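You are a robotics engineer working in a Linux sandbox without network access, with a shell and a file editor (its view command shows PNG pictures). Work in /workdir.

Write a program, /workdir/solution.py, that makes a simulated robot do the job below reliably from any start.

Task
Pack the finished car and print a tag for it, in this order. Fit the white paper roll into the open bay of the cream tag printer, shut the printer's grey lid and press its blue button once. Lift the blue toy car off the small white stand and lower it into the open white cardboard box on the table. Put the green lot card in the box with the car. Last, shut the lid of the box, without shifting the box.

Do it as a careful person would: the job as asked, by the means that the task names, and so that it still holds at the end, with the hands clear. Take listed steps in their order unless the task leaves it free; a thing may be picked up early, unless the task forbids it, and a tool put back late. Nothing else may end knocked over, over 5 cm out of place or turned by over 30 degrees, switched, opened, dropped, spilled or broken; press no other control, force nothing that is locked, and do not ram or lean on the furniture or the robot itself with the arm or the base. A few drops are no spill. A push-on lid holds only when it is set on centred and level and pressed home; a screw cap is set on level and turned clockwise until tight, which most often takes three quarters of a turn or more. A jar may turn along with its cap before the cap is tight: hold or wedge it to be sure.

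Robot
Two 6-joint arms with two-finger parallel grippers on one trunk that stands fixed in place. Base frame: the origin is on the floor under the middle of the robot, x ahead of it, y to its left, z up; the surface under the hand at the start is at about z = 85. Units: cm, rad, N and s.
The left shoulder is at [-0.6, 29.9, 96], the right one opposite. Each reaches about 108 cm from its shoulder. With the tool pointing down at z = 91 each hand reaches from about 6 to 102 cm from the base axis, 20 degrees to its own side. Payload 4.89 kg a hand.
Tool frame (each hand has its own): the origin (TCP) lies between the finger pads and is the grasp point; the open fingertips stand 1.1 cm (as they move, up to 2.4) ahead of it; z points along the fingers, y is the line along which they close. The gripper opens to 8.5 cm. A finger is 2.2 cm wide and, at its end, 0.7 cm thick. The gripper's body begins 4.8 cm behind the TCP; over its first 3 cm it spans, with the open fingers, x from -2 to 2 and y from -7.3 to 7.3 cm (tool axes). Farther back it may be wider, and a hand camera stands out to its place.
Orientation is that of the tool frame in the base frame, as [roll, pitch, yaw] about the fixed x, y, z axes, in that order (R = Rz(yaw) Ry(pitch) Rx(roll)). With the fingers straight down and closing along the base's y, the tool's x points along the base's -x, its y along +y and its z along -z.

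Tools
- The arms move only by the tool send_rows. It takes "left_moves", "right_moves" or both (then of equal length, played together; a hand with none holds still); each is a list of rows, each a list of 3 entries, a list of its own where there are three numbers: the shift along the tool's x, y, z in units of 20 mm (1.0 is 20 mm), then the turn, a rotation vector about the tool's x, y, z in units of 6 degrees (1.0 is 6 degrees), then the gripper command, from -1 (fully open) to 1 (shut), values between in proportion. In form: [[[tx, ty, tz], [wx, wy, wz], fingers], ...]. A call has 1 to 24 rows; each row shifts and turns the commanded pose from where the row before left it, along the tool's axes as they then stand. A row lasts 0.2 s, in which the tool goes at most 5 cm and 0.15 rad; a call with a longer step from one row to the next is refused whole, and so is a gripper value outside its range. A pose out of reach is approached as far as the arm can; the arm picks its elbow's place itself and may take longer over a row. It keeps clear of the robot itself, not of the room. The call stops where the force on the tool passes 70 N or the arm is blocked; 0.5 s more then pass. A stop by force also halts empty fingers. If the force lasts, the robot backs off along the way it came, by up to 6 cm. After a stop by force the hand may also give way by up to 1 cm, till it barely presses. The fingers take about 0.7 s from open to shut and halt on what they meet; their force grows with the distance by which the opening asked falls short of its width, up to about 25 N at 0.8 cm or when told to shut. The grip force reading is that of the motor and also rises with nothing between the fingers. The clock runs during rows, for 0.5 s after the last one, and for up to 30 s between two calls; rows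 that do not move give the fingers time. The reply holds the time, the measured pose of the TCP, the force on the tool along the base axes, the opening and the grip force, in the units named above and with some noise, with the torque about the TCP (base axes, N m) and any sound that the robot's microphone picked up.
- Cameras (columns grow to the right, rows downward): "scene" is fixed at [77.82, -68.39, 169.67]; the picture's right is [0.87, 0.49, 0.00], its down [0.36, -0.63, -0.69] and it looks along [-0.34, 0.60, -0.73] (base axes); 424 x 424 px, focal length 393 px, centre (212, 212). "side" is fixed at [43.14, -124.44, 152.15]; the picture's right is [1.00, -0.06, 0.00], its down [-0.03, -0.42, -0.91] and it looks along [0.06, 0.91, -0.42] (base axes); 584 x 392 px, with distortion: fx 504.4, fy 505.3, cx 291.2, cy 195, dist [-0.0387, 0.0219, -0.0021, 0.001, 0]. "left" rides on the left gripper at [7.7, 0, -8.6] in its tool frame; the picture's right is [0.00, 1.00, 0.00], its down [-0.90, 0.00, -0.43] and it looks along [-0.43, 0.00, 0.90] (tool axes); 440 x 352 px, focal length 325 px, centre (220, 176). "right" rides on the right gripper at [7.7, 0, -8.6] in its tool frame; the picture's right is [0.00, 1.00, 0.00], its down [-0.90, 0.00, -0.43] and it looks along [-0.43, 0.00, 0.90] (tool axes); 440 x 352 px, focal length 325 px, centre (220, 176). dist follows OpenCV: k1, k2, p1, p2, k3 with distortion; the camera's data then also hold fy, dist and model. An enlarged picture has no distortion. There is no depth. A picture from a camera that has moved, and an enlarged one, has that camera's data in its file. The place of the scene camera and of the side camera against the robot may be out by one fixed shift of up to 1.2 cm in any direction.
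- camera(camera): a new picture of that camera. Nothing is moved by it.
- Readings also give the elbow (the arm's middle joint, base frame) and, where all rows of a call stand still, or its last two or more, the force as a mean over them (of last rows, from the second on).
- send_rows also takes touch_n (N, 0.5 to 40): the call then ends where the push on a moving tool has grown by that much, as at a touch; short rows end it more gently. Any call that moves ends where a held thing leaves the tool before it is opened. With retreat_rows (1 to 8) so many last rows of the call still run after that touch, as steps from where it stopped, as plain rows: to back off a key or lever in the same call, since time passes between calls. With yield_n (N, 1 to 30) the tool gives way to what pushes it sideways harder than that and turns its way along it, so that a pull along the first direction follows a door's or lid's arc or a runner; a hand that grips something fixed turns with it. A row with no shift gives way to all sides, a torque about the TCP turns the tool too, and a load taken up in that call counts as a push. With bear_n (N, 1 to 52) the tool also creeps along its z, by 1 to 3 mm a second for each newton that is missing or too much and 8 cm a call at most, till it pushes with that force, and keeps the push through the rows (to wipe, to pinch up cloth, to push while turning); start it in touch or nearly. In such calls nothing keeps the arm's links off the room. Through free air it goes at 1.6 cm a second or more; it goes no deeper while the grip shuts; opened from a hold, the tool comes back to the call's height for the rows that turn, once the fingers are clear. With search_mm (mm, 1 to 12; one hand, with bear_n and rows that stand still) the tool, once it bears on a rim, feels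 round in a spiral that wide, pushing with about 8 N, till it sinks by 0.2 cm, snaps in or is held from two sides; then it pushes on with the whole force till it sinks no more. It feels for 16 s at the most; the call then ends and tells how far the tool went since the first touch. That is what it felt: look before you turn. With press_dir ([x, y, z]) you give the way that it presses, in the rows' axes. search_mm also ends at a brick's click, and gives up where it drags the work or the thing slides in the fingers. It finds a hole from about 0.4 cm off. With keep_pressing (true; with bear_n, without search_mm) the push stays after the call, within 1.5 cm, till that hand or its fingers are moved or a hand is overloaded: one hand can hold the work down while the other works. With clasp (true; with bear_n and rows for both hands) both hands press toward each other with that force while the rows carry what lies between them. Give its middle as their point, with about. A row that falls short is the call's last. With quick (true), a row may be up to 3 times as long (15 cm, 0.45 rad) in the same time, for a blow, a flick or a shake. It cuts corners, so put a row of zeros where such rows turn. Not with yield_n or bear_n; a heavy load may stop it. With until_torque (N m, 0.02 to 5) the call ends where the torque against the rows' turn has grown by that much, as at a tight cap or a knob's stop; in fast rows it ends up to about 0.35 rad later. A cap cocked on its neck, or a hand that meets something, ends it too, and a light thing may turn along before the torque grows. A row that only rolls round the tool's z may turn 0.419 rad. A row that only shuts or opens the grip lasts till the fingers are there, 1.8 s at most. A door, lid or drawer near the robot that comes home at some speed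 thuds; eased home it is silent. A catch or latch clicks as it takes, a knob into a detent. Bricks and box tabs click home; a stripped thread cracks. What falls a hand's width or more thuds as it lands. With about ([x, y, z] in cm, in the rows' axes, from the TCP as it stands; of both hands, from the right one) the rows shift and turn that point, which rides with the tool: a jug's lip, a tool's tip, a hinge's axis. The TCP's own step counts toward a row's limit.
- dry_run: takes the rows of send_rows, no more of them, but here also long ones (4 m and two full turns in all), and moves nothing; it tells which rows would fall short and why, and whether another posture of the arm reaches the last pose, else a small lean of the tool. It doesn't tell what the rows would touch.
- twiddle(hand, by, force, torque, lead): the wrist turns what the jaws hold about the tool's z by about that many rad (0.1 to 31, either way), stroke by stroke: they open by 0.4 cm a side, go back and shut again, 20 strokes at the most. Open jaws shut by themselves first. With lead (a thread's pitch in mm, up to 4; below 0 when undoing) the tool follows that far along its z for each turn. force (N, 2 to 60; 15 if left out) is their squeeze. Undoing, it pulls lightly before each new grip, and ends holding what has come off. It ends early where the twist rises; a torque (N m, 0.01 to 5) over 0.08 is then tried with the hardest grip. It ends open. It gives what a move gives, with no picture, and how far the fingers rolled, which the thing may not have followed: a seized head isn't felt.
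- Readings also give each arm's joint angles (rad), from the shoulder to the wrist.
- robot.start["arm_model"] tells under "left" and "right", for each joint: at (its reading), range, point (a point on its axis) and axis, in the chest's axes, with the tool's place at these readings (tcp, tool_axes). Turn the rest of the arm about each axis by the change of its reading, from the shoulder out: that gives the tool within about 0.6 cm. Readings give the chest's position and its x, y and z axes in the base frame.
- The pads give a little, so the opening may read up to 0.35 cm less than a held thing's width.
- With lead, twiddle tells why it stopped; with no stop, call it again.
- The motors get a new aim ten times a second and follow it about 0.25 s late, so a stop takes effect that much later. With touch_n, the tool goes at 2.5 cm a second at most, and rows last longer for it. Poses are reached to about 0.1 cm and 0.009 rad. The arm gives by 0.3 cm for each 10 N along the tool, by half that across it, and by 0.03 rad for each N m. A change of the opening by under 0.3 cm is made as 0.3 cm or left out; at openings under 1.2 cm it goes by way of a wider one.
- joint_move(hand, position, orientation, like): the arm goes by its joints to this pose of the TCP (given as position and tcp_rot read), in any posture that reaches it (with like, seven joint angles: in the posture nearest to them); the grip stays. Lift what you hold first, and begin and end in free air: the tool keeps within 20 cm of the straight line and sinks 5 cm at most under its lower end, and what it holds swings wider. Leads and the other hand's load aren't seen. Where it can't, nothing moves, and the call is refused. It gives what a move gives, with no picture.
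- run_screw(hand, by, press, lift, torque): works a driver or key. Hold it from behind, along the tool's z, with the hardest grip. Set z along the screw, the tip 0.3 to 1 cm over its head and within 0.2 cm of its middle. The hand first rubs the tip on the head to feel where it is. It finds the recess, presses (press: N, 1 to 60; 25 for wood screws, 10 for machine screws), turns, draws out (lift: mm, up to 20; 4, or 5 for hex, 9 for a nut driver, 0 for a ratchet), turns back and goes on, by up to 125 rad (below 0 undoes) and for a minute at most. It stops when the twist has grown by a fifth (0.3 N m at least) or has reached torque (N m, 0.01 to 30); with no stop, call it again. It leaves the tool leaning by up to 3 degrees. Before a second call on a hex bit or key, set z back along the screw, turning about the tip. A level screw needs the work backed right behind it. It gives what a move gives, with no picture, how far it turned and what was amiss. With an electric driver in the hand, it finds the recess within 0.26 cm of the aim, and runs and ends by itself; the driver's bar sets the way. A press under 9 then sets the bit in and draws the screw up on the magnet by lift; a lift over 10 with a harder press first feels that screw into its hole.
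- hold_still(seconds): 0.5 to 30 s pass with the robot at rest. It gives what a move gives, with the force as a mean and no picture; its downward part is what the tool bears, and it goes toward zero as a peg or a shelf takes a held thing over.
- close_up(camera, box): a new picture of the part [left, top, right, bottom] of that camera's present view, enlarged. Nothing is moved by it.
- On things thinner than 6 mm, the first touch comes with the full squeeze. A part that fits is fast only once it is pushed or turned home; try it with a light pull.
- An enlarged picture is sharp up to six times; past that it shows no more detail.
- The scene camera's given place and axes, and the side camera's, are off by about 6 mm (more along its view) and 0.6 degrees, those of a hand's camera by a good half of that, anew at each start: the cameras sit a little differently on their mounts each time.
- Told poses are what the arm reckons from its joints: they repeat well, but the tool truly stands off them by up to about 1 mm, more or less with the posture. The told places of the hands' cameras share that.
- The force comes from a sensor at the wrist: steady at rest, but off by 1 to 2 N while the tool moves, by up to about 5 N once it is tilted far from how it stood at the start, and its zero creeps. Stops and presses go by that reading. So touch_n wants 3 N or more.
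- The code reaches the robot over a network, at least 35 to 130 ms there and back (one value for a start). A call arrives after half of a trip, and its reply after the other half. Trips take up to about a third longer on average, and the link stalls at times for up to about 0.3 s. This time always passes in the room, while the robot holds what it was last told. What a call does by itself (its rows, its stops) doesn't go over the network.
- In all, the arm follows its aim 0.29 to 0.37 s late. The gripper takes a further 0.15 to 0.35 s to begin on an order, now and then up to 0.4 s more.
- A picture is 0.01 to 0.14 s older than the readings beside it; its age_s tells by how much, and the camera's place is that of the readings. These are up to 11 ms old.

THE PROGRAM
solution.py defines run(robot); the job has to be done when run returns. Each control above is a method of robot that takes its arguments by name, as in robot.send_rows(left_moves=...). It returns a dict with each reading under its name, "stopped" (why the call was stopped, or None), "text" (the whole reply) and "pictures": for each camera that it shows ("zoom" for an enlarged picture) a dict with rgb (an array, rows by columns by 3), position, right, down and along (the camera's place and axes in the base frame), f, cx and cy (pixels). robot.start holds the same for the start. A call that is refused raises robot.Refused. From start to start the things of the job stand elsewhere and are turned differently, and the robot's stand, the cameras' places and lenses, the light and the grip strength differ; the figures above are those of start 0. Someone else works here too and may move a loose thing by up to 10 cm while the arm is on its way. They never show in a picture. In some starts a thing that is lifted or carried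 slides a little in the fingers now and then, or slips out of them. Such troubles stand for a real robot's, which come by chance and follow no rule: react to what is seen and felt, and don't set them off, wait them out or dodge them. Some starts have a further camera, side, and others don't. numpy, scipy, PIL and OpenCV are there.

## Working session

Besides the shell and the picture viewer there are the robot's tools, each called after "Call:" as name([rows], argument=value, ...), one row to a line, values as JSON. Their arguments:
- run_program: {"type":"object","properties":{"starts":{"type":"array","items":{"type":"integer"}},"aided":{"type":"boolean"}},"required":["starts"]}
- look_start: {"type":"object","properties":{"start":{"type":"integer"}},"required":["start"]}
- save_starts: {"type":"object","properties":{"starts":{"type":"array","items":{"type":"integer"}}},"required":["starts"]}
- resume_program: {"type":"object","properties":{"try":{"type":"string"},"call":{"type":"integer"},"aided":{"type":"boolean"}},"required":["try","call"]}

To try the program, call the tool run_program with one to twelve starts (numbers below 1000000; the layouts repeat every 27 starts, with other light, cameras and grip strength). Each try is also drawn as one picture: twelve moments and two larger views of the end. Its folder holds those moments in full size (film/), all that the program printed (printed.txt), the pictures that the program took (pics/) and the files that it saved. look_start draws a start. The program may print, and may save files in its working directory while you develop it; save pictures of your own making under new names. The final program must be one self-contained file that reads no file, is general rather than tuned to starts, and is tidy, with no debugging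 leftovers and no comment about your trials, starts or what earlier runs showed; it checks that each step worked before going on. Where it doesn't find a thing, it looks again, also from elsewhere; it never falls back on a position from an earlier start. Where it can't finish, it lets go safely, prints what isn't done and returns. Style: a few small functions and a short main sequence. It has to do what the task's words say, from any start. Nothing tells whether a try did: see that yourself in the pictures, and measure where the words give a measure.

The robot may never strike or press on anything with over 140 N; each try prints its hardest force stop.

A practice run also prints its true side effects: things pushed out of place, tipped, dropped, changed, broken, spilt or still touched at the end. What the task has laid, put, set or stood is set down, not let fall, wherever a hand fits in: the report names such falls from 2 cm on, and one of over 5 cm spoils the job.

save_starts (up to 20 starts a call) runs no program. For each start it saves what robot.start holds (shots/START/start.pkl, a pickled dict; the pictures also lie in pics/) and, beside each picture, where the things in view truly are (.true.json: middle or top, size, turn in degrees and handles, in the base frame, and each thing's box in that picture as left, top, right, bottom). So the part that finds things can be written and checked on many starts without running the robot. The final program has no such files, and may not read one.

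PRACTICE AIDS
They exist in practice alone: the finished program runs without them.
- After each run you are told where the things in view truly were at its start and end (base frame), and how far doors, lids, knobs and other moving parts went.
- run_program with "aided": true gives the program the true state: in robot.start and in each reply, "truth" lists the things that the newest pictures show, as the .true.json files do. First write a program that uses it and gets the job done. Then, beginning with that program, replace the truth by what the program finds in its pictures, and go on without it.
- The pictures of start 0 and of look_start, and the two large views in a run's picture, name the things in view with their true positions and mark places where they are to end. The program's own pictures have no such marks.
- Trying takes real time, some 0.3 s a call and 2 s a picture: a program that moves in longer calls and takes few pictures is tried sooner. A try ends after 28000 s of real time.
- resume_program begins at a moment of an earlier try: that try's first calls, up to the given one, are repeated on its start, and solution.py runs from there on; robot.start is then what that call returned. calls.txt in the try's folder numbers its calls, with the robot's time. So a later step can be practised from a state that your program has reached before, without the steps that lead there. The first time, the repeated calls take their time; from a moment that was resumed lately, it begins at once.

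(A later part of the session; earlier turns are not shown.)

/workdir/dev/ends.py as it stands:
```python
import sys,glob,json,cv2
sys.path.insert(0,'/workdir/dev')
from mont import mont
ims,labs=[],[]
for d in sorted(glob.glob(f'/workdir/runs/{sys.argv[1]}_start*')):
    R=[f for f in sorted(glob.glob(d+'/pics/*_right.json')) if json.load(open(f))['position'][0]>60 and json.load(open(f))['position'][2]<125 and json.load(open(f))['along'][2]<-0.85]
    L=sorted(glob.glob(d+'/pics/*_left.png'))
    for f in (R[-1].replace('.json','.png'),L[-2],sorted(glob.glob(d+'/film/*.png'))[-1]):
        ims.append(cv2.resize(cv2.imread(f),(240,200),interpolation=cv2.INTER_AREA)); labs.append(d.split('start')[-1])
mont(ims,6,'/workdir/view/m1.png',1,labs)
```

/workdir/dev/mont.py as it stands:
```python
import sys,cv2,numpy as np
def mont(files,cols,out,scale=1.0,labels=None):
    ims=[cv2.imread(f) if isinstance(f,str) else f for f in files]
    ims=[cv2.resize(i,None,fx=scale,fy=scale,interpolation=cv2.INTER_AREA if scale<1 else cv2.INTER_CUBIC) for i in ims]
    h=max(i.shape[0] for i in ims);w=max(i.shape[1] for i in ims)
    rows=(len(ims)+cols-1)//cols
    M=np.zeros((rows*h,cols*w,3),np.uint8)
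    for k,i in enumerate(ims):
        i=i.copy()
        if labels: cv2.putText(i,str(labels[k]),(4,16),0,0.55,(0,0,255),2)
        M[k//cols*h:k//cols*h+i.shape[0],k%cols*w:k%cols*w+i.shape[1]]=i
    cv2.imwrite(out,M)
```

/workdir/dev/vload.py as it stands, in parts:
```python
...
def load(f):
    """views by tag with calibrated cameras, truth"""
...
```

Call:
run_program(starts=[1139,1140,1142,1143,1144,1146,1147,1148,1149])

```text
start 1139: the program ran to its end; ended at 393 s after 188 calls; force stops 0; side effects: none; picture: runs/097_start1139/film.png
truly, at the start (base frame, cm): tag roll middle [49.1, -25.5, 88.0], turned -140.0 degrees; printer lid middle [94.1, -25.5, 98.4], turned to 80.0 degrees (shut 0.0, open 105.0); print button middle [82.5, -28.9, 93.5], slid to -0.0 (shut 0.0, open 0.3); toy car middle [63.7, 34.2, 91.5], turned -35.0 degrees; toy box middle [46.9, -5.5, 89.3], turned -87.0 degrees; lot card middle [43.9, -37.0, 91.7], turned -90.0 degrees; box lid middle [53.5, -5.2, 99.8], turned to 100.0 degrees (shut 0.0, open 150.0); tape measure middle [44.0, -37.0, 88.3], turned -90.0 degrees; direction switch middle [66.5, -11.5, 103.9], slid to -0.5 (shut -0.5, open 0.5); spare wheel middle [60.7, -25.3, 86.0], turned -47.0 degrees; bench scale tare button middle [59.9, -54.0, 86.9], slid to -0.0 (shut 0.0, open 0.2); spare wheel middle [64.1, -27.2, 86.0], turned -71.0 degrees; parts tray middle [62.5, -24.5, 86.8], turned -88.0 degrees; cordless screwdriver middle [68.5, -11.5, 97.5], turned -90.0 degrees; spare wheel middle [60.8, -21.5, 86.0], turned -82.0 degrees; spare wheel middle [64.3, -23.1, 86.0], turned -58.0 degrees
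truly, at the end (base frame, cm): tag roll middle [89.5, -25.6, 89.3], turned 180.0 degrees; printer lid middle [90.1, -25.5, 93.9], turned to -0.0 degrees (shut 0.0, open 105.0); print button middle [82.5, -28.9, 93.5], slid to -0.0 (shut 0.0, open 0.3); toy car middle [46.6, -5.9, 88.9], turned -178.0 degrees; toy box middle [46.9, -5.5, 89.3], turned -87.0 degrees; lot card middle [50.8, -5.2, 89.0], turned 93.0 degrees; box lid middle [46.3, -5.5, 93.6], turned to -0.0 degrees (shut 0.0, open 150.0); tape measure middle [44.0, -37.0, 88.3], turned -90.0 degrees; bench scale tare button middle [59.9, -54.0, 86.9], slid to -0.0 (shut 0.0, open 0.2); bench scale middle [68.5, -48.5, 85.9], turned -90.0 degrees
truly, parts that move: printer lid turns from 0 (shut) to 105 (open) degrees: 80 at the start, -0 to 80 on the way, -0 at the end; print button slides from 0 (shut) to 3 (open) mm: -0 at the start, -0 to 2.4 on the way, -0 at the end; box lid turns from 0 (shut) to 150 (open) degrees: 100 at the start, -0 to 100.2 on the way, -0 at the end; direction switch slides from -5 (shut) to 5 (open) mm: -5 at the start, -5 to -5 on the way, -5 at the end; bench scale tare button slides from 0 (shut) to 2 (open) mm: -0 at the start, -0 to -0 on the way, -0 at the end; front left wheel turns from 0 (shut) to 360 (open) degrees: 0 at the start, 0 to 7.3 on the way, 7.3 at the end; front right wheel turns from 0 (shut) to 360 (open) degrees: 0 at the start, -0.3 to 0.1 on the way, -0.3 at the end; rear right wheel turns from 0 (shut) to 360 (open) degrees: 0 at the start, -0.3 to 0.1 on the way, -0.3 at the end
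All done.

start 1140: the program ran to its end; ended at 468 s after 234 calls; force stops 0; side effects: none; picture: runs/097_start1140/film.png
truly, at the start (base frame, cm): tag roll middle [50.1, -13.1, 88.0], turned 118.0 degrees; printer lid middle [94.1, -20.5, 98.4], turned to 80.0 degrees (shut 0.0, open 105.0); print button middle [82.5, -23.9, 93.5], slid to -0.0 (shut 0.0, open 0.3); toy car middle [63.7, 39.2, 91.5], turned -35.0 degrees; toy box middle [43.6, 7.7, 89.3], turned 110.0 degrees; lot card middle [44.0, -32.0, 91.7], turned -90.0 degrees; box lid middle [37.4, 5.4, 99.8], turned to 100.0 degrees (shut 0.0, open 150.0); tape measure middle [44.0, -32.0, 88.3], turned -90.0 degrees; direction switch middle [66.6, -6.5, 103.9], slid to -0.5 (shut -0.5, open 0.5); spare wheel middle [60.7, -20.3, 86.0], turned -47.0 degrees; cordless screwdriver middle [68.5, -6.5, 97.5], turned -90.0 degrees; parts tray middle [62.5, -19.5, 86.8], turned -88.0 degrees; spare wheel middle [64.1, -22.2, 86.0], turned -71.0 degrees; spare wheel middle [60.8, -16.5, 86.0], turned -82.0 degrees; spare wheel middle [64.3, -18.1, 86.0], turned -58.0 degrees; bench scale tare button middle [59.9, -49.0, 86.9], slid to -0.0 (shut 0.0, open 0.2)
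truly, at the end (base frame, cm): tag roll middle [89.3, -20.5, 89.2], turned -180.0 degrees; printer lid middle [90.1, -20.5, 93.9], turned to -0.0 degrees (shut 0.0, open 105.0); print button middle [82.5, -23.9, 93.5], slid to -0.0 (shut 0.0, open 0.3); toy car middle [44.3, 8.1, 88.9], turned -159.0 degrees; toy box middle [43.8, 7.8, 89.3], turned 110.0 degrees; lot card middle [40.5, 6.2, 88.9], turned 111.0 degrees; box lid middle [44.4, 8.0, 93.6], turned to -0.0 degrees (shut 0.0, open 150.0); tape measure middle [44.0, -32.0, 88.3], turned -90.0 degrees; bench scale tare button middle [59.9, -49.0, 86.9], slid to -0.0 (shut 0.0, open 0.2)
truly, parts that move: printer lid turns from 0 (shut) to 105 (open) degrees: 80 at the start, -0 to 80 on the way, -0 at the end; print button slides from 0 (shut) to 3 (open) mm: -0 at the start, -0 to 3 on the way, -0 at the end; box lid turns from 0 (shut) to 150 (open) degrees: 100 at the start, -0 to 100.5 on the way, -0 at the end; direction switch slides from -5 (shut) to 5 (open) mm: -5 at the start, -5 to -5 on the way, -5 at the end; bench scale tare button slides from 0 (shut) to 2 (open) mm: -0 at the start, -0 to -0 on the way, -0 at the end; front right wheel turns from 0 (shut) to 360 (open) degrees: 0 at the start, 0 to 13.7 on the way, 13.7 at the end; rear right wheel turns from 0 (shut) to 360 (open) degrees: 0 at the start, 0 to 1.6 on the way, 1.5 at the end; front left wheel turns from 0 (shut) to 360 (open) degrees: 0 at the start, 0 to 0.6 on the way, 0.6 at the end
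Trouble: the roll is no longer in sight
All done.

start 1142: the program ran to its end; ended at 371 s after 188 calls; force stops 0; side effects: none; picture: runs/097_start1142/film.png
truly, at the start (base frame, cm): tag roll middle [38.3, -10.6, 88.0], turned -14.0 degrees; printer lid middle [89.1, -25.5, 98.4], turned to 80.0 degrees (shut 0.0, open 105.0); print button middle [77.5, -28.9, 93.5], slid to -0.0 (shut 0.0, open 0.3); toy car middle [58.7, 34.2, 91.5], turned -35.0 degrees; toy box middle [34.4, 14.5, 89.3], turned -89.0 degrees; lot card middle [38.9, -37.0, 91.7], turned -90.0 degrees; box lid middle [41.0, 14.6, 99.8], turned to 100.0 degrees (shut 0.0, open 150.0); direction switch middle [61.5, -11.5, 103.9], slid to -0.5 (shut -0.5, open 0.5); cordless screwdriver middle [63.5, -11.5, 97.5], turned -90.0 degrees; tape measure middle [39.0, -37.0, 88.3], turned -90.0 degrees; spare wheel middle [55.7, -25.3, 86.0], turned -47.0 degrees; parts tray middle [57.5, -24.5, 86.8], turned -88.0 degrees; spare wheel middle [59.1, -27.2, 86.0], turned -71.0 degrees; spare wheel middle [55.8, -21.5, 86.0], turned -82.0 degrees; spare wheel middle [59.3, -23.1, 86.0], turned -58.0 degrees; start button middle [61.9, 6.5, 88.7], slid to -0.0 (shut 0.0, open 0.3)
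truly, at the end (base frame, cm): tag roll middle [84.0, -25.1, 89.3], turned 0.0 degrees; printer lid middle [85.1, -25.5, 93.9], turned to -0.0 degrees (shut 0.0, open 105.0); print button middle [77.5, -28.9, 93.5], slid to -0.0 (shut 0.0, open 0.3); toy car middle [34.1, 14.4, 88.9], turned -179.0 degrees; toy box middle [34.4, 14.5, 89.3], turned -89.0 degrees; lot card middle [38.3, 14.6, 89.0], turned 91.0 degrees; box lid middle [33.8, 14.5, 93.6], turned to -0.0 degrees (shut 0.0, open 150.0); tape measure middle [39.0, -37.0, 88.3], turned -90.0 degrees; bench scale tare button middle [54.9, -54.0, 86.9], slid to -0.0 (shut 0.0, open 0.2); bench scale middle [63.5, -48.5, 85.9], turned -90.0 degrees
truly, parts that move: printer lid turns from 0 (shut) to 105 (open) degrees: 80 at the start, -0 to 80 on the way, -0 at the end; print button slides from 0 (shut) to 3 (open) mm: -0 at the start, -0 to 2.5 on the way, -0 at the end; box lid turns from 0 (shut) to 150 (open) degrees: 100 at the start, -0 to 100.1 on the way, -0 at the end; direction switch slides from -5 (shut) to 5 (open) mm: -5 at the start, -5 to -5 on the way, -5 at the end; start button slides from 0 (shut) to 3 (open) mm: -0 at the start, -0 to -0 on the way, -0 at the end; front right wheel turns from 0 (shut) to 360 (open) degrees: 0 at the start, -1.7 to 0 on the way, -1.7 at the end; rear right wheel turns from 0 (shut) to 360 (open) degrees: 0 at the start, -1.7 to 0 on the way, -1.7 at the end; front left wheel turns from 0 (shut) to 360 (open) degrees: 0 at the start, 0 to 4.6 on the way, 3.7 at the end
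All done.

start 1143: the program ran to its end; ended at 383 s after 188 calls; force stops 0; side effects: none; picture: runs/097_start1143/film.png
truly, at the start (base frame, cm): tag roll middle [49.7, -21.3, 88.0], turned 158.0 degrees; printer lid middle [94.1, -20.5, 98.4], turned to 80.0 degrees (shut 0.0, open 105.0); print button middle [82.5, -23.9, 93.5], slid to -0.0 (shut 0.0, open 0.3); toy car middle [63.7, 39.2, 91.5], turned -35.0 degrees; toy box middle [46.2, -1.7, 89.3], turned -89.0 degrees; lot card middle [44.0, -32.0, 91.7], turned -90.0 degrees; box lid middle [52.8, -1.6, 99.8], turned to 100.0 degrees (shut 0.0, open 150.0); tape measure middle [44.0, -32.0, 88.3], turned -90.0 degrees; direction switch middle [66.6, -6.5, 103.9], slid to -0.5 (shut -0.5, open 0.5); bench scale tare button middle [59.9, -49.0, 86.9], slid to -0.0 (shut 0.0, open 0.2); spare wheel middle [60.7, -20.3, 86.0], turned -47.0 degrees; spare wheel middle [64.1, -22.2, 86.0], turned -71.0 degrees; parts tray middle [62.5, -19.5, 86.8], turned -88.0 degrees; bench scale middle [68.5, -43.5, 85.9], turned -90.0 degrees; spare wheel middle [60.8, -16.5, 86.0], turned -82.0 degrees; spare wheel middle [64.3, -18.1, 86.0], turned -58.0 degrees
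truly, at the end (base frame, cm): tag roll middle [89.8, -20.5, 89.3], turned 180.0 degrees; printer lid middle [90.1, -20.5, 93.9], turned to -0.0 degrees (shut 0.0, open 105.0); print button middle [82.5, -23.9, 93.5], slid to -0.0 (shut 0.0, open 0.3); toy car middle [45.7, -1.8, 88.9], turned 179.0 degrees; toy box middle [46.1, -1.7, 89.3], turned -90.0 degrees; lot card middle [49.9, -1.5, 88.9], turned 89.0 degrees; box lid middle [45.5, -1.7, 93.6], turned to -0.0 degrees (shut 0.0, open 150.0); tape measure middle [44.0, -32.0, 88.3], turned -90.0 degrees; bench scale tare button middle [59.9, -49.0, 86.9], slid to -0.0 (shut 0.0, open 0.2)
truly, parts that move: printer lid turns from 0 (shut) to 105 (open) degrees: 80 at the start, -0 to 80 on the way, -0 at the end; print button slides from 0 (shut) to 3 (open) mm: -0 at the start, -0 to 2.4 on the way, -0 at the end; box lid turns from 0 (shut) to 150 (open) degrees: 100 at the start, -0 to 100.6 on the way, -0 at the end; direction switch slides from -5 (shut) to 5 (open) mm: -5 at the start, -5 to -5 on the way, -5 at the end; bench scale tare button slides from 0 (shut) to 2 (open) mm: -0 at the start, -0 to -0 on the way, -0 at the end; front left wheel turns from 0 (shut) to 360 (open) degrees: 0 at the start, -0.1 to 8.9 on the way, 8.9 at the end; front right wheel turns from 0 (shut) to 360 (open) degrees: 0 at the start, -0.1 to 0.4 on the way, 0.4 at the end; rear right wheel turns from 0 (shut) to 360 (open) degrees: 0 at the start, -0.1 to 0.4 on the way, 0.4 at the end
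All done.

start 1144: the program ran to its end; ended at 378 s after 192 calls; force stops 0; side effects: none; picture: runs/097_start1144/film.png
truly, at the start (base frame, cm): tag roll middle [41.0, -30.2, 88.0], turned -112.0 degrees; printer lid middle [94.1, -30.5, 98.4], turned to 80.0 degrees (shut 0.0, open 105.0); print button middle [82.5, -33.9, 93.5], slid to -0.0 (shut 0.0, open 0.3); toy car middle [63.7, 29.2, 91.5], turned -35.0 degrees; toy box middle [41.4, 2.6, 89.3], turned 1.0 degrees; lot card middle [43.9, -42.0, 91.7], turned -90.0 degrees; box lid middle [41.3, 9.2, 99.8], turned to 100.0 degrees (shut 0.0, open 150.0); cordless screwdriver middle [68.5, -16.5, 97.5], turned -90.0 degrees; tape measure middle [44.0, -42.0, 88.3], turned -90.0 degrees; spare wheel middle [60.7, -30.3, 86.0], turned -47.0 degrees; spare wheel middle [60.8, -26.5, 86.0], turned -82.0 degrees; parts tray middle [62.5, -29.5, 86.8], turned -88.0 degrees; spare wheel middle [64.1, -32.2, 86.0], turned -71.0 degrees; spare wheel middle [64.3, -28.1, 86.0], turned -58.0 degrees; spare screw middle [58.0, -15.6, 85.8], turned -130.0 degrees; parts tray middle [58.2, -15.0, 86.2], turned -92.0 degrees
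truly, at the end (base frame, cm): tag roll middle [89.1, -30.5, 89.3], turned 0.0 degrees; printer lid middle [90.1, -30.5, 93.9], turned to -0.0 degrees (shut 0.0, open 105.0); print button middle [82.5, -33.9, 93.5], slid to -0.0 (shut 0.0, open 0.3); toy car middle [41.5, 2.1, 88.9], turned -90.0 degrees; toy box middle [41.4, 2.5, 89.3], turned 1.0 degrees; lot card middle [41.4, 6.4, 88.9], turned 1.0 degrees; box lid middle [41.4, 1.9, 93.6], turned to -0.0 degrees (shut 0.0, open 150.0); tape measure middle [44.0, -42.0, 88.3], turned -90.0 degrees; bench scale tare button middle [59.9, -59.0, 86.9], slid to -0.0 (shut 0.0, open 0.2); bench scale middle [68.5, -53.5, 85.9], turned -90.0 degrees; car roof middle [48.2, 86.1, 93.3], turned -90.0 degrees
truly, parts that move: printer lid turns from 0 (shut) to 105 (open) degrees: 80 at the start, -0 to 80 on the way, -0 at the end; print button slides from 0 (shut) to 3 (open) mm: -0 at the start, -0 to 2.6 on the way, -0 at the end; box lid turns from 0 (shut) to 150 (open) degrees: 100 at the start, -0 to 100.2 on the way, -0 at the end; rear right wheel turns from 0 (shut) to 360 (open) degrees: 0 at the start, 0 to 0 on the way, 0 at the end; front right wheel turns from 0 (shut) to 360 (open) degrees: 0 at the start, 0 to 0.3 on the way, 0.3 at the end; direction switch slides from -5 (shut) to 5 (open) mm: -5 at the start, -5 to -5 on the way, -5 at the end; bench scale tare button slides from 0 (shut) to 2 (open) mm: -0 at the start, -0 to -0 on the way, -0 at the end; lamp switch turns from -12 (shut) to 12 (open) degrees: -12 at the start, -12 to -12 on the way, -12 at the end
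All done.

start 1146: the program ran to its end; ended at 380 s after 189 calls; force stops 0; side effects: none; picture: runs/097_start1146/film.png
truly, at the start (base frame, cm): tag roll middle [46.4, -25.5, 88.0], turned -102.0 degrees; printer lid middle [94.1, -30.5, 98.4], turned to 80.0 degrees (shut 0.0, open 105.0); print button middle [82.5, -33.9, 93.5], slid to -0.0 (shut 0.0, open 0.3); toy car middle [63.7, 29.2, 91.5], turned -35.0 degrees; toy box middle [43.0, 2.2, 89.3], turned -65.0 degrees; lot card middle [44.0, -42.0, 91.7], turned -90.0 degrees; box lid middle [49.0, 5.0, 99.8], turned to 100.0 degrees (shut 0.0, open 150.0); direction switch middle [66.6, -16.5, 103.9], slid to -0.5 (shut -0.5, open 0.5); tape measure middle [44.0, -42.0, 88.3], turned -90.0 degrees; cordless screwdriver middle [68.5, -16.5, 97.5], turned -90.0 degrees; spare wheel middle [60.7, -30.3, 86.0], turned -47.0 degrees; car roof middle [61.0, 11.5, 85.3], turned -80.0 degrees; front right wheel middle [57.9, 27.3, 89.7], turned to 0.0 degrees (shut 0.0, open 360.0); spare wheel middle [60.8, -26.5, 86.0], turned -82.0 degrees; parts tray middle [62.5, -29.5, 86.8], turned -88.0 degrees; start button middle [66.9, 1.5, 88.7], slid to -0.0 (shut 0.0, open 0.3)
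truly, at the end (base frame, cm): tag roll middle [89.0, -30.6, 89.3], turned 0.0 degrees; printer lid middle [90.1, -30.5, 93.9], turned to -0.0 degrees (shut 0.0, open 105.0); print button middle [82.5, -33.9, 93.5], slid to -0.0 (shut 0.0, open 0.3); toy car middle [42.7, 2.1, 88.9], turned -156.0 degrees; toy box middle [43.0, 2.2, 89.3], turned -65.0 degrees; lot card middle [46.6, 3.9, 89.0], turned 115.0 degrees; box lid middle [42.5, 2.0, 93.6], turned to -0.0 degrees (shut 0.0, open 150.0); tape measure middle [44.0, -42.0, 88.3], turned -90.0 degrees; bench scale tare button middle [59.9, -59.0, 86.9], slid to -0.0 (shut 0.0, open 0.2); bench scale middle [68.5, -53.5, 85.9], turned -90.0 degrees
truly, parts that move: printer lid turns from 0 (shut) to 105 (open) degrees: 80 at the start, -0 to 80 on the way, -0 at the end; print button slides from 0 (shut) to 3 (open) mm: -0 at the start, -0 to 2.4 on the way, -0 at the end; box lid turns from 0 (shut) to 150 (open) degrees: 100 at the start, -0 to 100.2 on the way, -0 at the end; direction switch slides from -5 (shut) to 5 (open) mm: -5 at the start, -5 to -5 on the way, -5 at the end; front right wheel turns from 0 (shut) to 360 (open) degrees: 0 at the start, 0 to 0.1 on the way, 0.1 at the end; start button slides from 0 (shut) to 3 (open) mm: -0 at the start, -0 to -0 on the way, -0 at the end; rear right wheel turns from 0 (shut) to 360 (open) degrees: 0 at the start, 0 to 0.1 on the way, 0.1 at the end; bench scale tare button slides from 0 (shut) to 2 (open) mm: -0 at the start, -0 to -0 on the way, -0 at the end
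All done.

start 1147: the program ran to its end; ended at 404 s after 197 calls; force stops 0; side effects: none; picture: runs/097_start1147/film.png
truly, at the start (base frame, cm): tag roll middle [44.2, -6.0, 88.0], turned 7.0 degrees; printer lid middle [89.1, -30.5, 98.4], turned to 80.0 degrees (shut 0.0, open 105.0); print button middle [77.5, -33.9, 93.5], slid to -0.0 (shut 0.0, open 0.3); toy car middle [58.7, 29.2, 91.5], turned -35.0 degrees; toy box middle [38.5, 21.0, 89.3], turned 127.0 degrees; lot card middle [39.0, -42.0, 91.7], turned -90.0 degrees; box lid middle [33.2, 17.1, 99.8], turned to 100.0 degrees (shut 0.0, open 150.0); direction switch middle [61.6, -16.5, 103.9], slid to -0.5 (shut -0.5, open 0.5); cordless screwdriver middle [63.5, -16.5, 97.5], turned -90.0 degrees; spare wheel middle [55.8, -26.5, 86.0], turned -82.0 degrees; spare wheel middle [55.7, -30.3, 86.0], turned -47.0 degrees; parts tray middle [57.5, -29.5, 86.8], turned -88.0 degrees; spare wheel middle [59.3, -28.1, 86.0], turned -58.0 degrees; spare wheel middle [59.1, -32.2, 86.0], turned -71.0 degrees; spare screw middle [53.0, -15.6, 85.8], turned -130.0 degrees; parts tray middle [53.2, -15.0, 86.2], turned -92.0 degrees
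truly, at the end (base frame, cm): tag roll middle [84.4, -30.7, 89.2], turned 0.0 degrees; printer lid middle [85.1, -30.5, 93.9], turned to -0.0 degrees (shut 0.0, open 105.0); print button middle [77.5, -33.9, 93.5], slid to -0.0 (shut 0.0, open 0.3); toy car middle [38.8, 21.5, 88.9], turned -143.0 degrees; toy box middle [38.6, 21.1, 89.3], turned 127.0 degrees; lot card middle [35.5, 18.7, 88.9], turned -53.0 degrees; box lid middle [39.1, 21.4, 93.6], turned to -0.0 degrees (shut 0.0, open 150.0); tape measure middle [39.0, -42.0, 88.3], turned -90.0 degrees; bench scale tare button middle [54.9, -59.0, 86.9], slid to -0.0 (shut 0.0, open 0.2); bench scale middle [63.5, -53.5, 85.9], turned -90.0 degrees; front right wheel middle [38.7, 27.6, 87.1], turned to 0.9 degrees (shut 0.0, open 360.0); car roof middle [39.8, 20.1, 91.5], turned -143.0 degrees; spare wheel middle [55.7, -30.3, 86.0], turned -47.0 degrees; direction switch middle [61.6, -16.5, 103.9], slid to -0.5 (shut -0.5, open 0.5); spare wheel middle [59.1, -32.2, 86.0], turned -71.0 degrees; roof screw middle [40.2, 19.6, 91.6], turned -143.0 degrees
truly, parts that move: printer lid turns from 0 (shut) to 105 (open) degrees: 80 at the start, -0 to 80 on the way, -0 at the end; print button slides from 0 (shut) to 3 (open) mm: -0 at the start, -0 to 2.3 on the way, -0 at the end; box lid turns from 0 (shut) to 150 (open) degrees: 100 at the start, -0 to 100.3 on the way, -0 at the end; direction switch slides from -5 (shut) to 5 (open) mm: -5 at the start, -5 to -5 on the way, -5 at the end; rear right wheel turns from 0 (shut) to 360 (open) degrees: 0 at the start, -11.9 to 0 on the way, -11.6 at the end; front right wheel turns from 0 (shut) to 360 (open) degrees: 0 at the start, 0 to 0.9 on the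 way, 0.9 at the end; rear left wheel turns from 0 (shut) to 360 (open) degrees: 0.1 at the start, 0.1 to 0.1 on the way, 0.1 at the end; bench scale tare button slides from 0 (shut) to 2 (open) mm: -0 at the start, -0 to -0 on the way, -0 at the end
All done.

start 1148: the program ran to its end; ended at 486 s after 252 calls; force stops 0; side effects: none; picture: runs/097_start1148/film.png
truly, at the start (base frame, cm): tag roll middle [43.4, -4.2, 88.0], turned 14.0 degrees; printer lid middle [89.1, -20.5, 98.4], turned to 80.0 degrees (shut 0.0, open 105.0); print button middle [77.5, -23.9, 93.5], slid to -0.0 (shut 0.0, open 0.3); toy car middle [58.7, 39.2, 91.5], turned -35.0 degrees; toy box middle [36.5, 18.6, 89.3], turned -94.0 degrees; lot card middle [39.0, -32.0, 91.7], turned -90.0 degrees; box lid middle [43.1, 18.2, 99.8], turned to 100.0 degrees (shut 0.0, open 150.0); direction switch middle [61.6, -6.5, 103.9], slid to -0.5 (shut -0.5, open 0.5); cordless screwdriver middle [63.5, -6.5, 97.5], turned -90.0 degrees; tape measure middle [39.0, -32.0, 88.3], turned -90.0 degrees; bonnet screw middle [56.8, 36.5, 92.3], turned -35.0 degrees; spare wheel middle [55.7, -20.3, 86.0], turned -47.0 degrees; spare wheel middle [59.1, -22.2, 86.0], turned -71.0 degrees; parts tray middle [57.5, -19.5, 86.8], turned -88.0 degrees; spare wheel middle [55.8, -16.5, 86.0], turned -82.0 degrees; spare wheel middle [59.3, -18.1, 86.0], turned -58.0 degrees
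truly, at the end (base frame, cm): tag roll middle [84.1, -20.5, 89.2], turned 0.0 degrees; printer lid middle [85.1, -20.5, 93.9], turned to -0.0 degrees (shut 0.0, open 105.0); print button middle [77.5, -23.9, 93.5], slid to -0.0 (shut 0.0, open 0.3); toy car middle [36.1, 18.4, 88.9], turned 175.0 degrees; toy box middle [36.4, 18.6, 89.3], turned -94.0 degrees; lot card middle [40.3, 18.0, 89.0], turned 86.0 degrees; box lid middle [35.9, 18.6, 93.6], turned to -0.0 degrees (shut 0.0, open 150.0); bench scale tare button middle [54.9, -49.0, 86.9], slid to -0.0 (shut 0.0, open 0.2); tape measure middle [39.0, -32.0, 88.3], turned -90.0 degrees; bench scale middle [63.5, -43.5, 85.9], turned -90.0 degrees
truly, parts that move: printer lid turns from 0 (shut) to 105 (open) degrees: 80 at the start, -0 to 80 on the way, -0 at the end; print button slides from 0 (shut) to 3 (open) mm: -0 at the start, -0 to 2.4 on the way, -0 at the end; box lid turns from 0 (shut) to 150 (open) degrees: 100 at the start, -0 to 100.3 on the way, -0 at the end; direction switch slides from -5 (shut) to 5 (open) mm: -5 at the start, -5 to -5 on the way, -5 at the end; rear right wheel turns from 0 (shut) to 360 (open) degrees: 0 at the start, -0.3 to 0.1 on the way, -0.2 at the end; front right wheel turns from 0 (shut) to 360 (open) degrees: 0 at the start, -0.3 to 0.1 on the way, -0.2 at the end; rear left wheel turns from 0 (shut) to 360 (open) degrees: 0 at the start, -0.3 to 0.1 on the way, -0.3 at the end; front left wheel turns from 0 (shut) to 360 (open) degrees: 0 at the start, 0 to 13.7 on the way, 13.7 at the end
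Trouble: the left hand has no way to get there
All done.

start 1149: the program ran to its end; ended at 377 s after 187 calls; force stops 0; side effects: none; picture: runs/097_start1149/film.png
truly, at the start (base frame, cm): tag roll middle [47.4, -8.5, 88.0], turned 156.0 degrees; printer lid middle [94.1, -20.5, 98.4], turned to 80.0 degrees (shut 0.0, open 105.0); print button middle [82.5, -23.9, 93.5], slid to -0.0 (shut 0.0, open 0.3); toy car middle [63.7, 39.2, 91.5], turned -35.0 degrees; toy box middle [46.4, 22.1, 89.3], turned -89.0 degrees; lot card middle [43.9, -32.0, 91.7], turned -90.0 degrees; box lid middle [53.0, 22.2, 99.8], turned to 100.0 degrees (shut 0.0, open 150.0); cordless screwdriver middle [68.5, -6.5, 97.5], turned -90.0 degrees; spare wheel middle [60.7, -20.3, 86.0], turned -47.0 degrees; spare wheel middle [60.8, -16.5, 86.0], turned -82.0 degrees; parts tray middle [62.5, -19.5, 86.8], turned -88.0 degrees; tape measure middle [44.0, -32.0, 88.3], turned -90.0 degrees; spare wheel middle [64.3, -18.1, 86.0], turned -58.0 degrees; spare wheel middle [64.1, -22.2, 86.0], turned -71.0 degrees; spare screw middle [58.0, -5.6, 85.8], turned -130.0 degrees; parts tray middle [58.2, -5.0, 86.2], turned -92.0 degrees
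truly, at the end (base frame, cm): tag roll middle [89.1, -20.6, 89.2], turned 180.0 degrees; printer lid middle [90.1, -20.5, 93.9], turned to -0.0 degrees (shut 0.0, open 105.0); print button middle [82.5, -23.9, 93.5], slid to -0.0 (shut 0.0, open 0.3); toy car middle [46.2, 21.8, 88.9], turned 180.0 degrees; toy box middle [46.4, 22.1, 89.3], turned -89.0 degrees; lot card middle [50.5, 22.3, 89.0], turned 91.0 degrees; box lid middle [45.8, 22.1, 93.6], turned to -0.0 degrees (shut 0.0, open 150.0); tape measure middle [44.0, -32.0, 88.3], turned -90.0 degrees; bench scale tare button middle [59.9, -49.0, 86.9], slid to -0.0 (shut 0.0, open 0.2); front right wheel middle [49.9, 26.7, 87.1], turned to 1.5 degrees (shut 0.0, open 360.0); car roof middle [46.2, 20.1, 91.5], turned 180.0 degrees
truly, parts that move: printer lid turns from 0 (shut) to 105 (open) degrees: 80 at the start, -0 to 80 on the way, -0 at the end; print button slides from 0 (shut) to 3 (open) mm: -0 at the start, -0 to 2.5 on the way, -0 at the end; box lid turns from 0 (shut) to 150 (open) degrees: 100 at the start, -0 to 100.1 on the way, -0 at the end; front right wheel turns from 0 (shut) to 360 (open) degrees: 0 at the start, 0 to 1.5 on the way, 1.5 at the end; rear right wheel turns from 0 (shut) to 360 (open) degrees: 0 at the start, -0.8 to 0 on the way, -0.8 at the end; front left wheel turns from 0 (shut) to 360 (open) degrees: 0 at the start, 0 to 19.2 on the way, 19.2 at the end; direction switch slides from -5 (shut) to 5 (open) mm: -5 at the start, -5 to -5 on the way, -5 at the end; bench scale tare button slides from 0 (shut) to 2 (open) mm: -0 at the start, -0 to -0 on the way, -0 at the end
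All done.
```

```bash
cd /workdir && python3 - <<'E'
s=open('dev/ends.py').read()
s=s.replace("['along'][2]<-0.85]","['along'][2]<-0.8 and abs(json.load(open(f))['along'][1])<0.1]")
open('dev/ends.py','w').write(s)
E
python3 dev/ends.py 097 && python3 - <<'E'
import cv2
a=cv2.imread('/workdir/view/m1.png'); b=cv2.resize(cv2.imread('/workdir/runs/096_start1136/pics/098_right.png'),(240,200),interpolation=cv2.INTER_AREA)
cv2.putText(b,'1136',(4,16),0,0.6,(0,0,255),2)
a[800:1000,720:960]=b
cv2.imwrite('/workdir/view/m1.png',a)
E
cat runs/097_start1148/calls.txt | cut -c1-170 | sed -n 25,110p
```

```text
25 27.3 s send_rows
26 38.0 s send_rows
27 38.1 s camera
28 42.8 s send_rows
29 42.9 s dry_run
30 43.3 s dry_run
31 48.6 s send_rows
32 48.7 s camera
33 50.6 s send_rows
34 50.7 s camera
35 52.1 s send_rows
36 54.0 s send_rows
37 59.5 s send_rows
38 60.6 s send_rows
39 61.5 s send_rows
40 62.9 s send_rows
41 63.9 s send_rows
42 65.5 s send_rows
43 66.4 s send_rows
44 71.1 s send_rows
45 71.1 s camera
46 75.9 s send_rows
47 76.0 s dry_run
48 77.1 s dry_run
49 82.6 s send_rows
50 83.6 s send_rows
51 83.7 s camera
52 85.8 s send_rows
53 85.9 s camera
54 89.8 s send_rows
55 92.0 s send_rows
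56 93.3 s send_rows
57 95.6 s send_rows
58 96.3 s dry_run
59 101.8 s send_rows
60 104.5 s send_rows
61 105.8 s send_rows
62 106.7 s send_rows
63 108.6 s send_rows
64 114.1 s send_rows
65 115.8 s send_rows
66 116.7 s send_rows
67 116.8 s dry_run
68 121.5 s send_rows
69 121.6 s camera
70 121.7 s dry_run
71 124.8 s send_rows
72 124.9 s camera
73 125.0 s dry_run
74 127.5 s send_rows
75 127.7 s camera
76 127.8 s dry_run
77 130.9 s send_rows
78 131.0 s camera
79 133.5 s send_rows
80 133.6 s dry_run
81 138.3 s send_rows
82 138.3 s camera
83 138.5 s dry_run
84 141.6 s send_rows
85 141.7 s camera
86 141.8 s dry_run
87 144.3 s send_rows
88 144.4 s camera
89 147.7 s send_rows
90 148.8 s dry_run
91 149.3 s dry_run
92 154.6 s send_rows
93 154.7 s camera
94 156.8 s send_rows
95 156.9 s camera
96 160.8 s send_rows
97 162.9 s send_rows
98 164.4 s send_rows
99 167.5 s send_rows
100 168.6 s dry_run
101 174.1 s send_rows
102 175.6 s send_rows
103 178.9 s send_rows
104 179.0 s camera
105 179.1 s camera
106 181.0 s send_rows
107 184.3 s send_rows
108 186.4 s send_rows
109 187.9 s send_rows
110 189.4 s send_rows
```

View /workdir/view/m1.png

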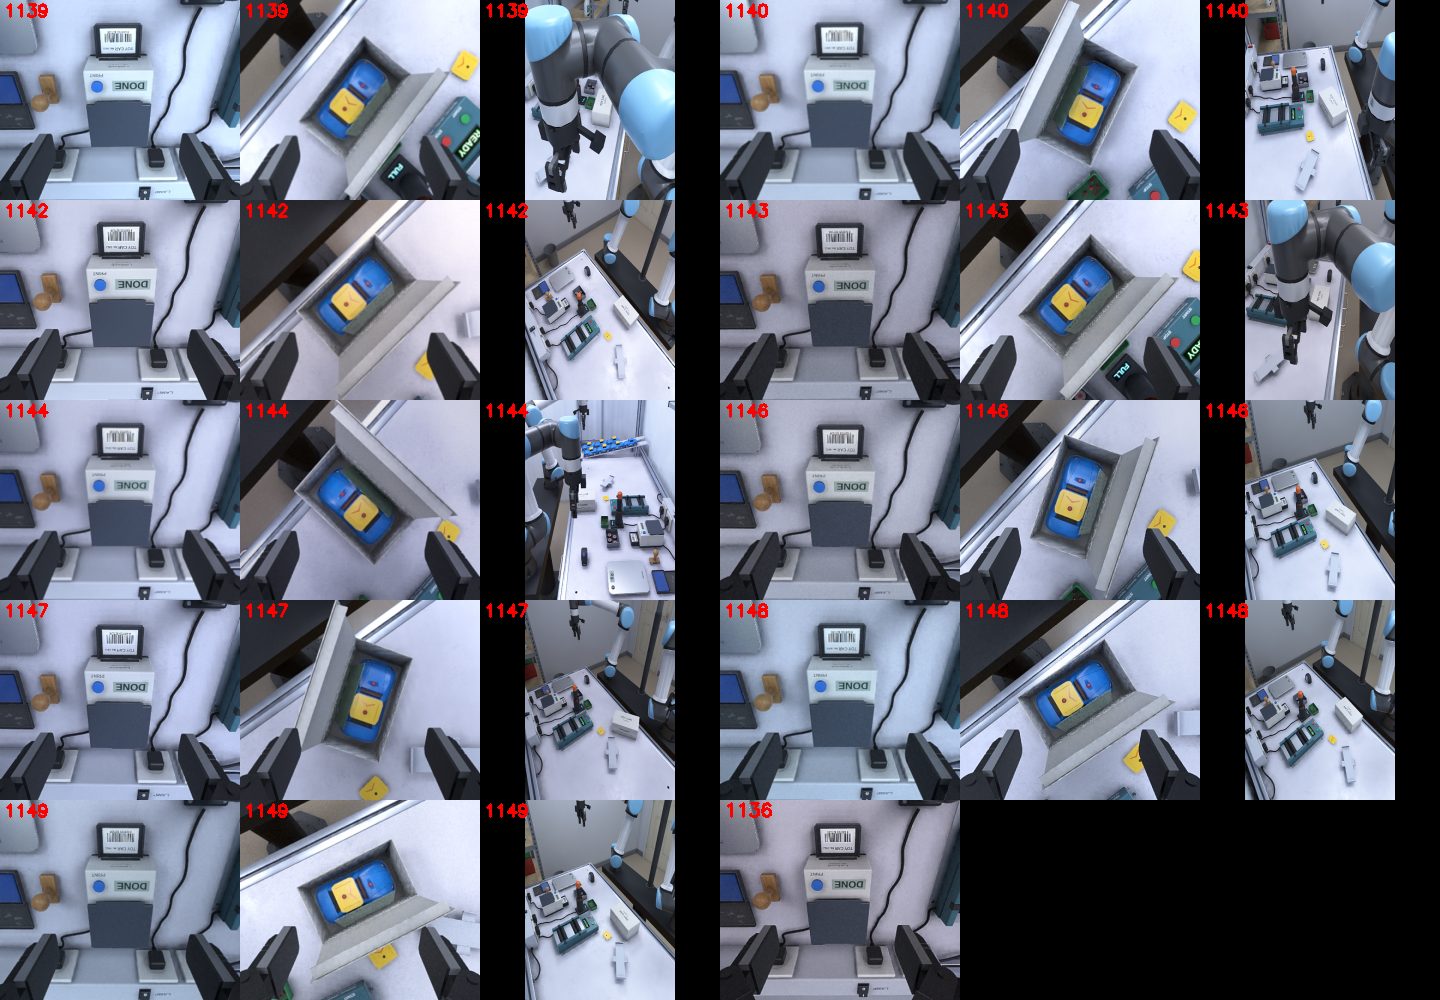

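```bash
cd /workdir && cat dev/seq.py; ls runs/097_start1148/pics | tr '\n' ' ' | sed 's/[0-9]*_[a-z]*.json //g'; echo; ls runs/097_start1140/pics | tr '\n' ' ' | sed 's/[0-9]*_[a-z]*.json //g'; echo; cat runs/097_start1148/calls.txt | tr '\n' ';' | sed 's/send_rows/S/g; s/ s / /g'
```

```text
import sys,glob,json,cv2
sys.path.insert(0,'/workdir/dev')
from mont import mont
d='/workdir/runs/'+sys.argv[1]; lo,hi=int(sys.argv[2]),int(sys.argv[3]); cols=int(sys.argv[4]) if len(sys.argv)>4 else 6
ims,labs=[],[]
for f in sorted(glob.glob(d+'/pics/*.png')):
    n=int(f.split('/')[-1][:3])
    if lo<=n<=hi:
        ims.append(cv2.resize(cv2.imread(f),(1440//cols,1152//cols),interpolation=cv2.INTER_AREA)); labs.append(f.split('/')[-1][:5])
mont(ims,cols,'/workdir/view/m1.png',1,labs)
000_left.png 000_right.png 000_scene.png 000_side.png 001_left.png 002_right.png 005_left.png 009_left.png 012_left.png 016_left.png 020_right.png 024_right.png 028_right.png 032_right.png 039_left.png 041_left.png 056_right.png 064_left.png 066_left.png 087_left.png 091_left.png 094_left.png 097_left.png 102_right.png 106_right.png 109_right.png 115_left.png 117_left.png 128_left.png 129_right.png 149_right.png 160_right.png 168_right.png 174_left.png 178_left.png 182_left.png 184_left.png 195_right.png 196_left.png 197_right.png 200_right.png 202_right.png 214_left.png 219_left.png 224_left.png 229_right.png 232_right.png 237_right.png 254_left.png 255_right.png 256_left.png 259_left.png 261_left.png 274_left.png 287_left.png 
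000_left.png 000_right.png 000_scene.png 000_side.png 001_left.png 002_right.png 005_left.png 009_left.png 012_left.png 016_left.png 021_right.png 024_right.png 028_right.png 032_right.png 040_left.png 042_left.png 057_right.png 059_right.png 064_left.png 068_left.png 072_left.png 075_left.png 080_right.png 084_right.png 087_right.png 095_left.png 097_left.png 109_left.png 110_right.png 131_right.png 142_right.png 150_right.png 156_left.png 160_left.png 164_left.png 166_left.png 179_right.png 180_left.png 181_right.png 184_right.png 186_right.png 199_left.png 204_left.png 209_left.png 214_right.png 217_right.png 222_right.png 235_left.png 236_right.png 237_left.png 240_left.png 243_left.png 255_left.png 268_left.png 
1 0.1 camera;2 0.3 camera;3 0.5 dry_run;4 2.6 S;5 2.7 camera;6 2.8 dry_run;7 5.7 S;8 5.8 camera;9 5.9 dry_run;10 8.8 S;11 8.9 camera;12 9.0 dry_run;13 12.3 S;14 12.4 camera;15 14.9 S;16 15.0 dry_run;17 17.3 S;18 17.4 camera;19 17.5 dry_run;20 20.4 S;21 20.5 camera;22 20.6 dry_run;23 23.5 S;24 23.6 camera;25 27.3 S;26 38.0 S;27 38.1 camera;28 42.8 S;29 42.9 dry_run;30 43.3 dry_run;31 48.6 S;32 48.7 camera;33 50.6 S;34 50.7 camera;35 52.1 S;36 54.0 S;37 59.5 S;38 60.6 S;39 61.5 S;40 62.9 S;41 63.9 S;42 65.5 S;43 66.4 S;44 71.1 S;45 71.1 camera;46 75.9 S;47 76.0 dry_run;48 77.1 dry_run;49 82.6 S;50 83.6 S;51 83.7 camera;52 85.8 S;53 85.9 camera;54 89.8 S;55 92.0 S;56 93.3 S;57 95.6 S;58 96.3 dry_run;59 101.8 S;60 104.5 S;61 105.8 S;62 106.7 S;63 108.6 S;64 114.1 S;65 115.8 S;66 116.7 S;67 116.8 dry_run;68 121.5 S;69 121.6 camera;70 121.7 dry_run;71 124.8 S;72 124.9 camera;73 125.0 dry_run;74 127.5 S;75 127.7 camera;76 127.8 dry_run;77 130.9 S;78 131.0 camera;79 133.5 S;80 133.6 dry_run;81 138.3 S;82 138.3 camera;83 138.5 dry_run;84 141.6 S;85 141.7 camera;86 141.8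 dry_run;87 144.3 S;88 144.4 camera;89 147.7 S;90 148.8 dry_run;91 149.3 dry_run;92 154.6 S;93 154.7 camera;94 156.8 S;95 156.9 camera;96 160.8 S;97 162.9 S;98 164.4 S;99 167.5 S;100 168.6 dry_run;101 174.1 S;102 175.6 S;103 178.9 S;104 179.0 camera;105 179.1 camera;106 181.0 S;107 184.3 S;108 186.4 S;109 187.9 S;110 189.4 S;111 195.0 S;112 196.9 S;113 198.0 S;114 202.1 S;115 204.4 S;116 208.1 S;117 209.2 S;118 210.5 S;119 212.6 S;120 214.1 S;121 215.6 S;122 215.7 camera;123 218.2 S;124 220.3 S;125 224.8 S;126 229.7 S;127 232.0 S;128 233.3 S;129 235.0 S;130 237.7 S;131 237.8 camera;132 239.9 S;133 242.4 S;134 245.0 S;135 246.3 S;136 248.2 S;137 250.5 S;138 250.6 camera;139 255.2 S;140 255.3 dry_run;141 260.8 S;142 263.3 S;143 263.4 camera;144 263.5 dry_run;145 269.0 S;146 274.3 S;147 274.4 camera;148 274.5 dry_run;149 277.8 S;150 277.9 camera;151 279.9 S;152 280.0 camera;153 284.4 S;154 286.6 S;155 288.0 S;156 291.5 S;157 291.5 dry_run;158 297.1 S;159 300.6 S;160 300.6 dry_run;161 305.9 S;162 306.0 camera;163 306.1 camera;164 306.2 camera;165 306.4 dry_run;166 307.5 S;167 307.6 camera;168 310.6 S;169 310.7 camera;170 316.4 S;171 317.9 S;172 319.6 S;173 320.9 S;174 325.4 S;175 326.9 S;176 332.1 S;177 332.2 dry_run;178 337.1 S;179 337.2 camera;180 338.9 S;181 339.1 dry_run;182 344.6 S;183 345.9 S;184 346.0 camera;185 346.1 dry_run;186 351.6 S;187 356.9 S;188 357.0 camera;189 362.6 S;190 364.9 S;191 365.0 dry_run;192 368.9 S;193 368.9 camera;194 369.1 dry_run;195 373.6 S;196 373.6 camera;197 375.2 S;198 380.7 S;199 383.8 S;200 383.9 camera;201 388.6 S;202 390.1 S;203 392.6 S;204 392.7 dry_run;205 392.8 dry_run;206 398.3 S;207 403.8 S;208 408.9 S;209 409.0 dry_run;210 409.1 dry_run;211 409.2 dry_run;212 409.2 dry_run;213 409.3 dry_run;214 414.8 S;215 416.9 S;216 417.0 camera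;217 417.1 camera;218 417.2 camera;219 417.4 dry_run;220 418.5 S;221 418.6 camera;222 421.0 S;223 421.1 camera;224 426.4 S;225 428.8 S;226 430.3 S;227 434.2 S;228 436.1 S;229 441.6 S;230 443.1 S;231 443.1 dry_run;232 448.6 S;233 449.7 S;234 449.8 camera;235 450.0 dry_run;236 452.1 S;237 455.6 S;238 460.1 S;239 465.6 S;240 466.5 S;241 468.7 S;242 470.0 S;243 471.9 S;244 472.0 dry_run;245 476.3 S;246 476.4 camera;247 480.3 S;248 481.2 S;249 482.7 S;250 483.6 S;251 485.1 S;252 486.0 S;
```

```bash
cd /workdir && python3 dev/seq.py 097_start1148 32 129 6 && cp view/m1.png view/m2.png && python3 dev/seq.py 097_start1140 32 110 6
```

```text
(no output)
```

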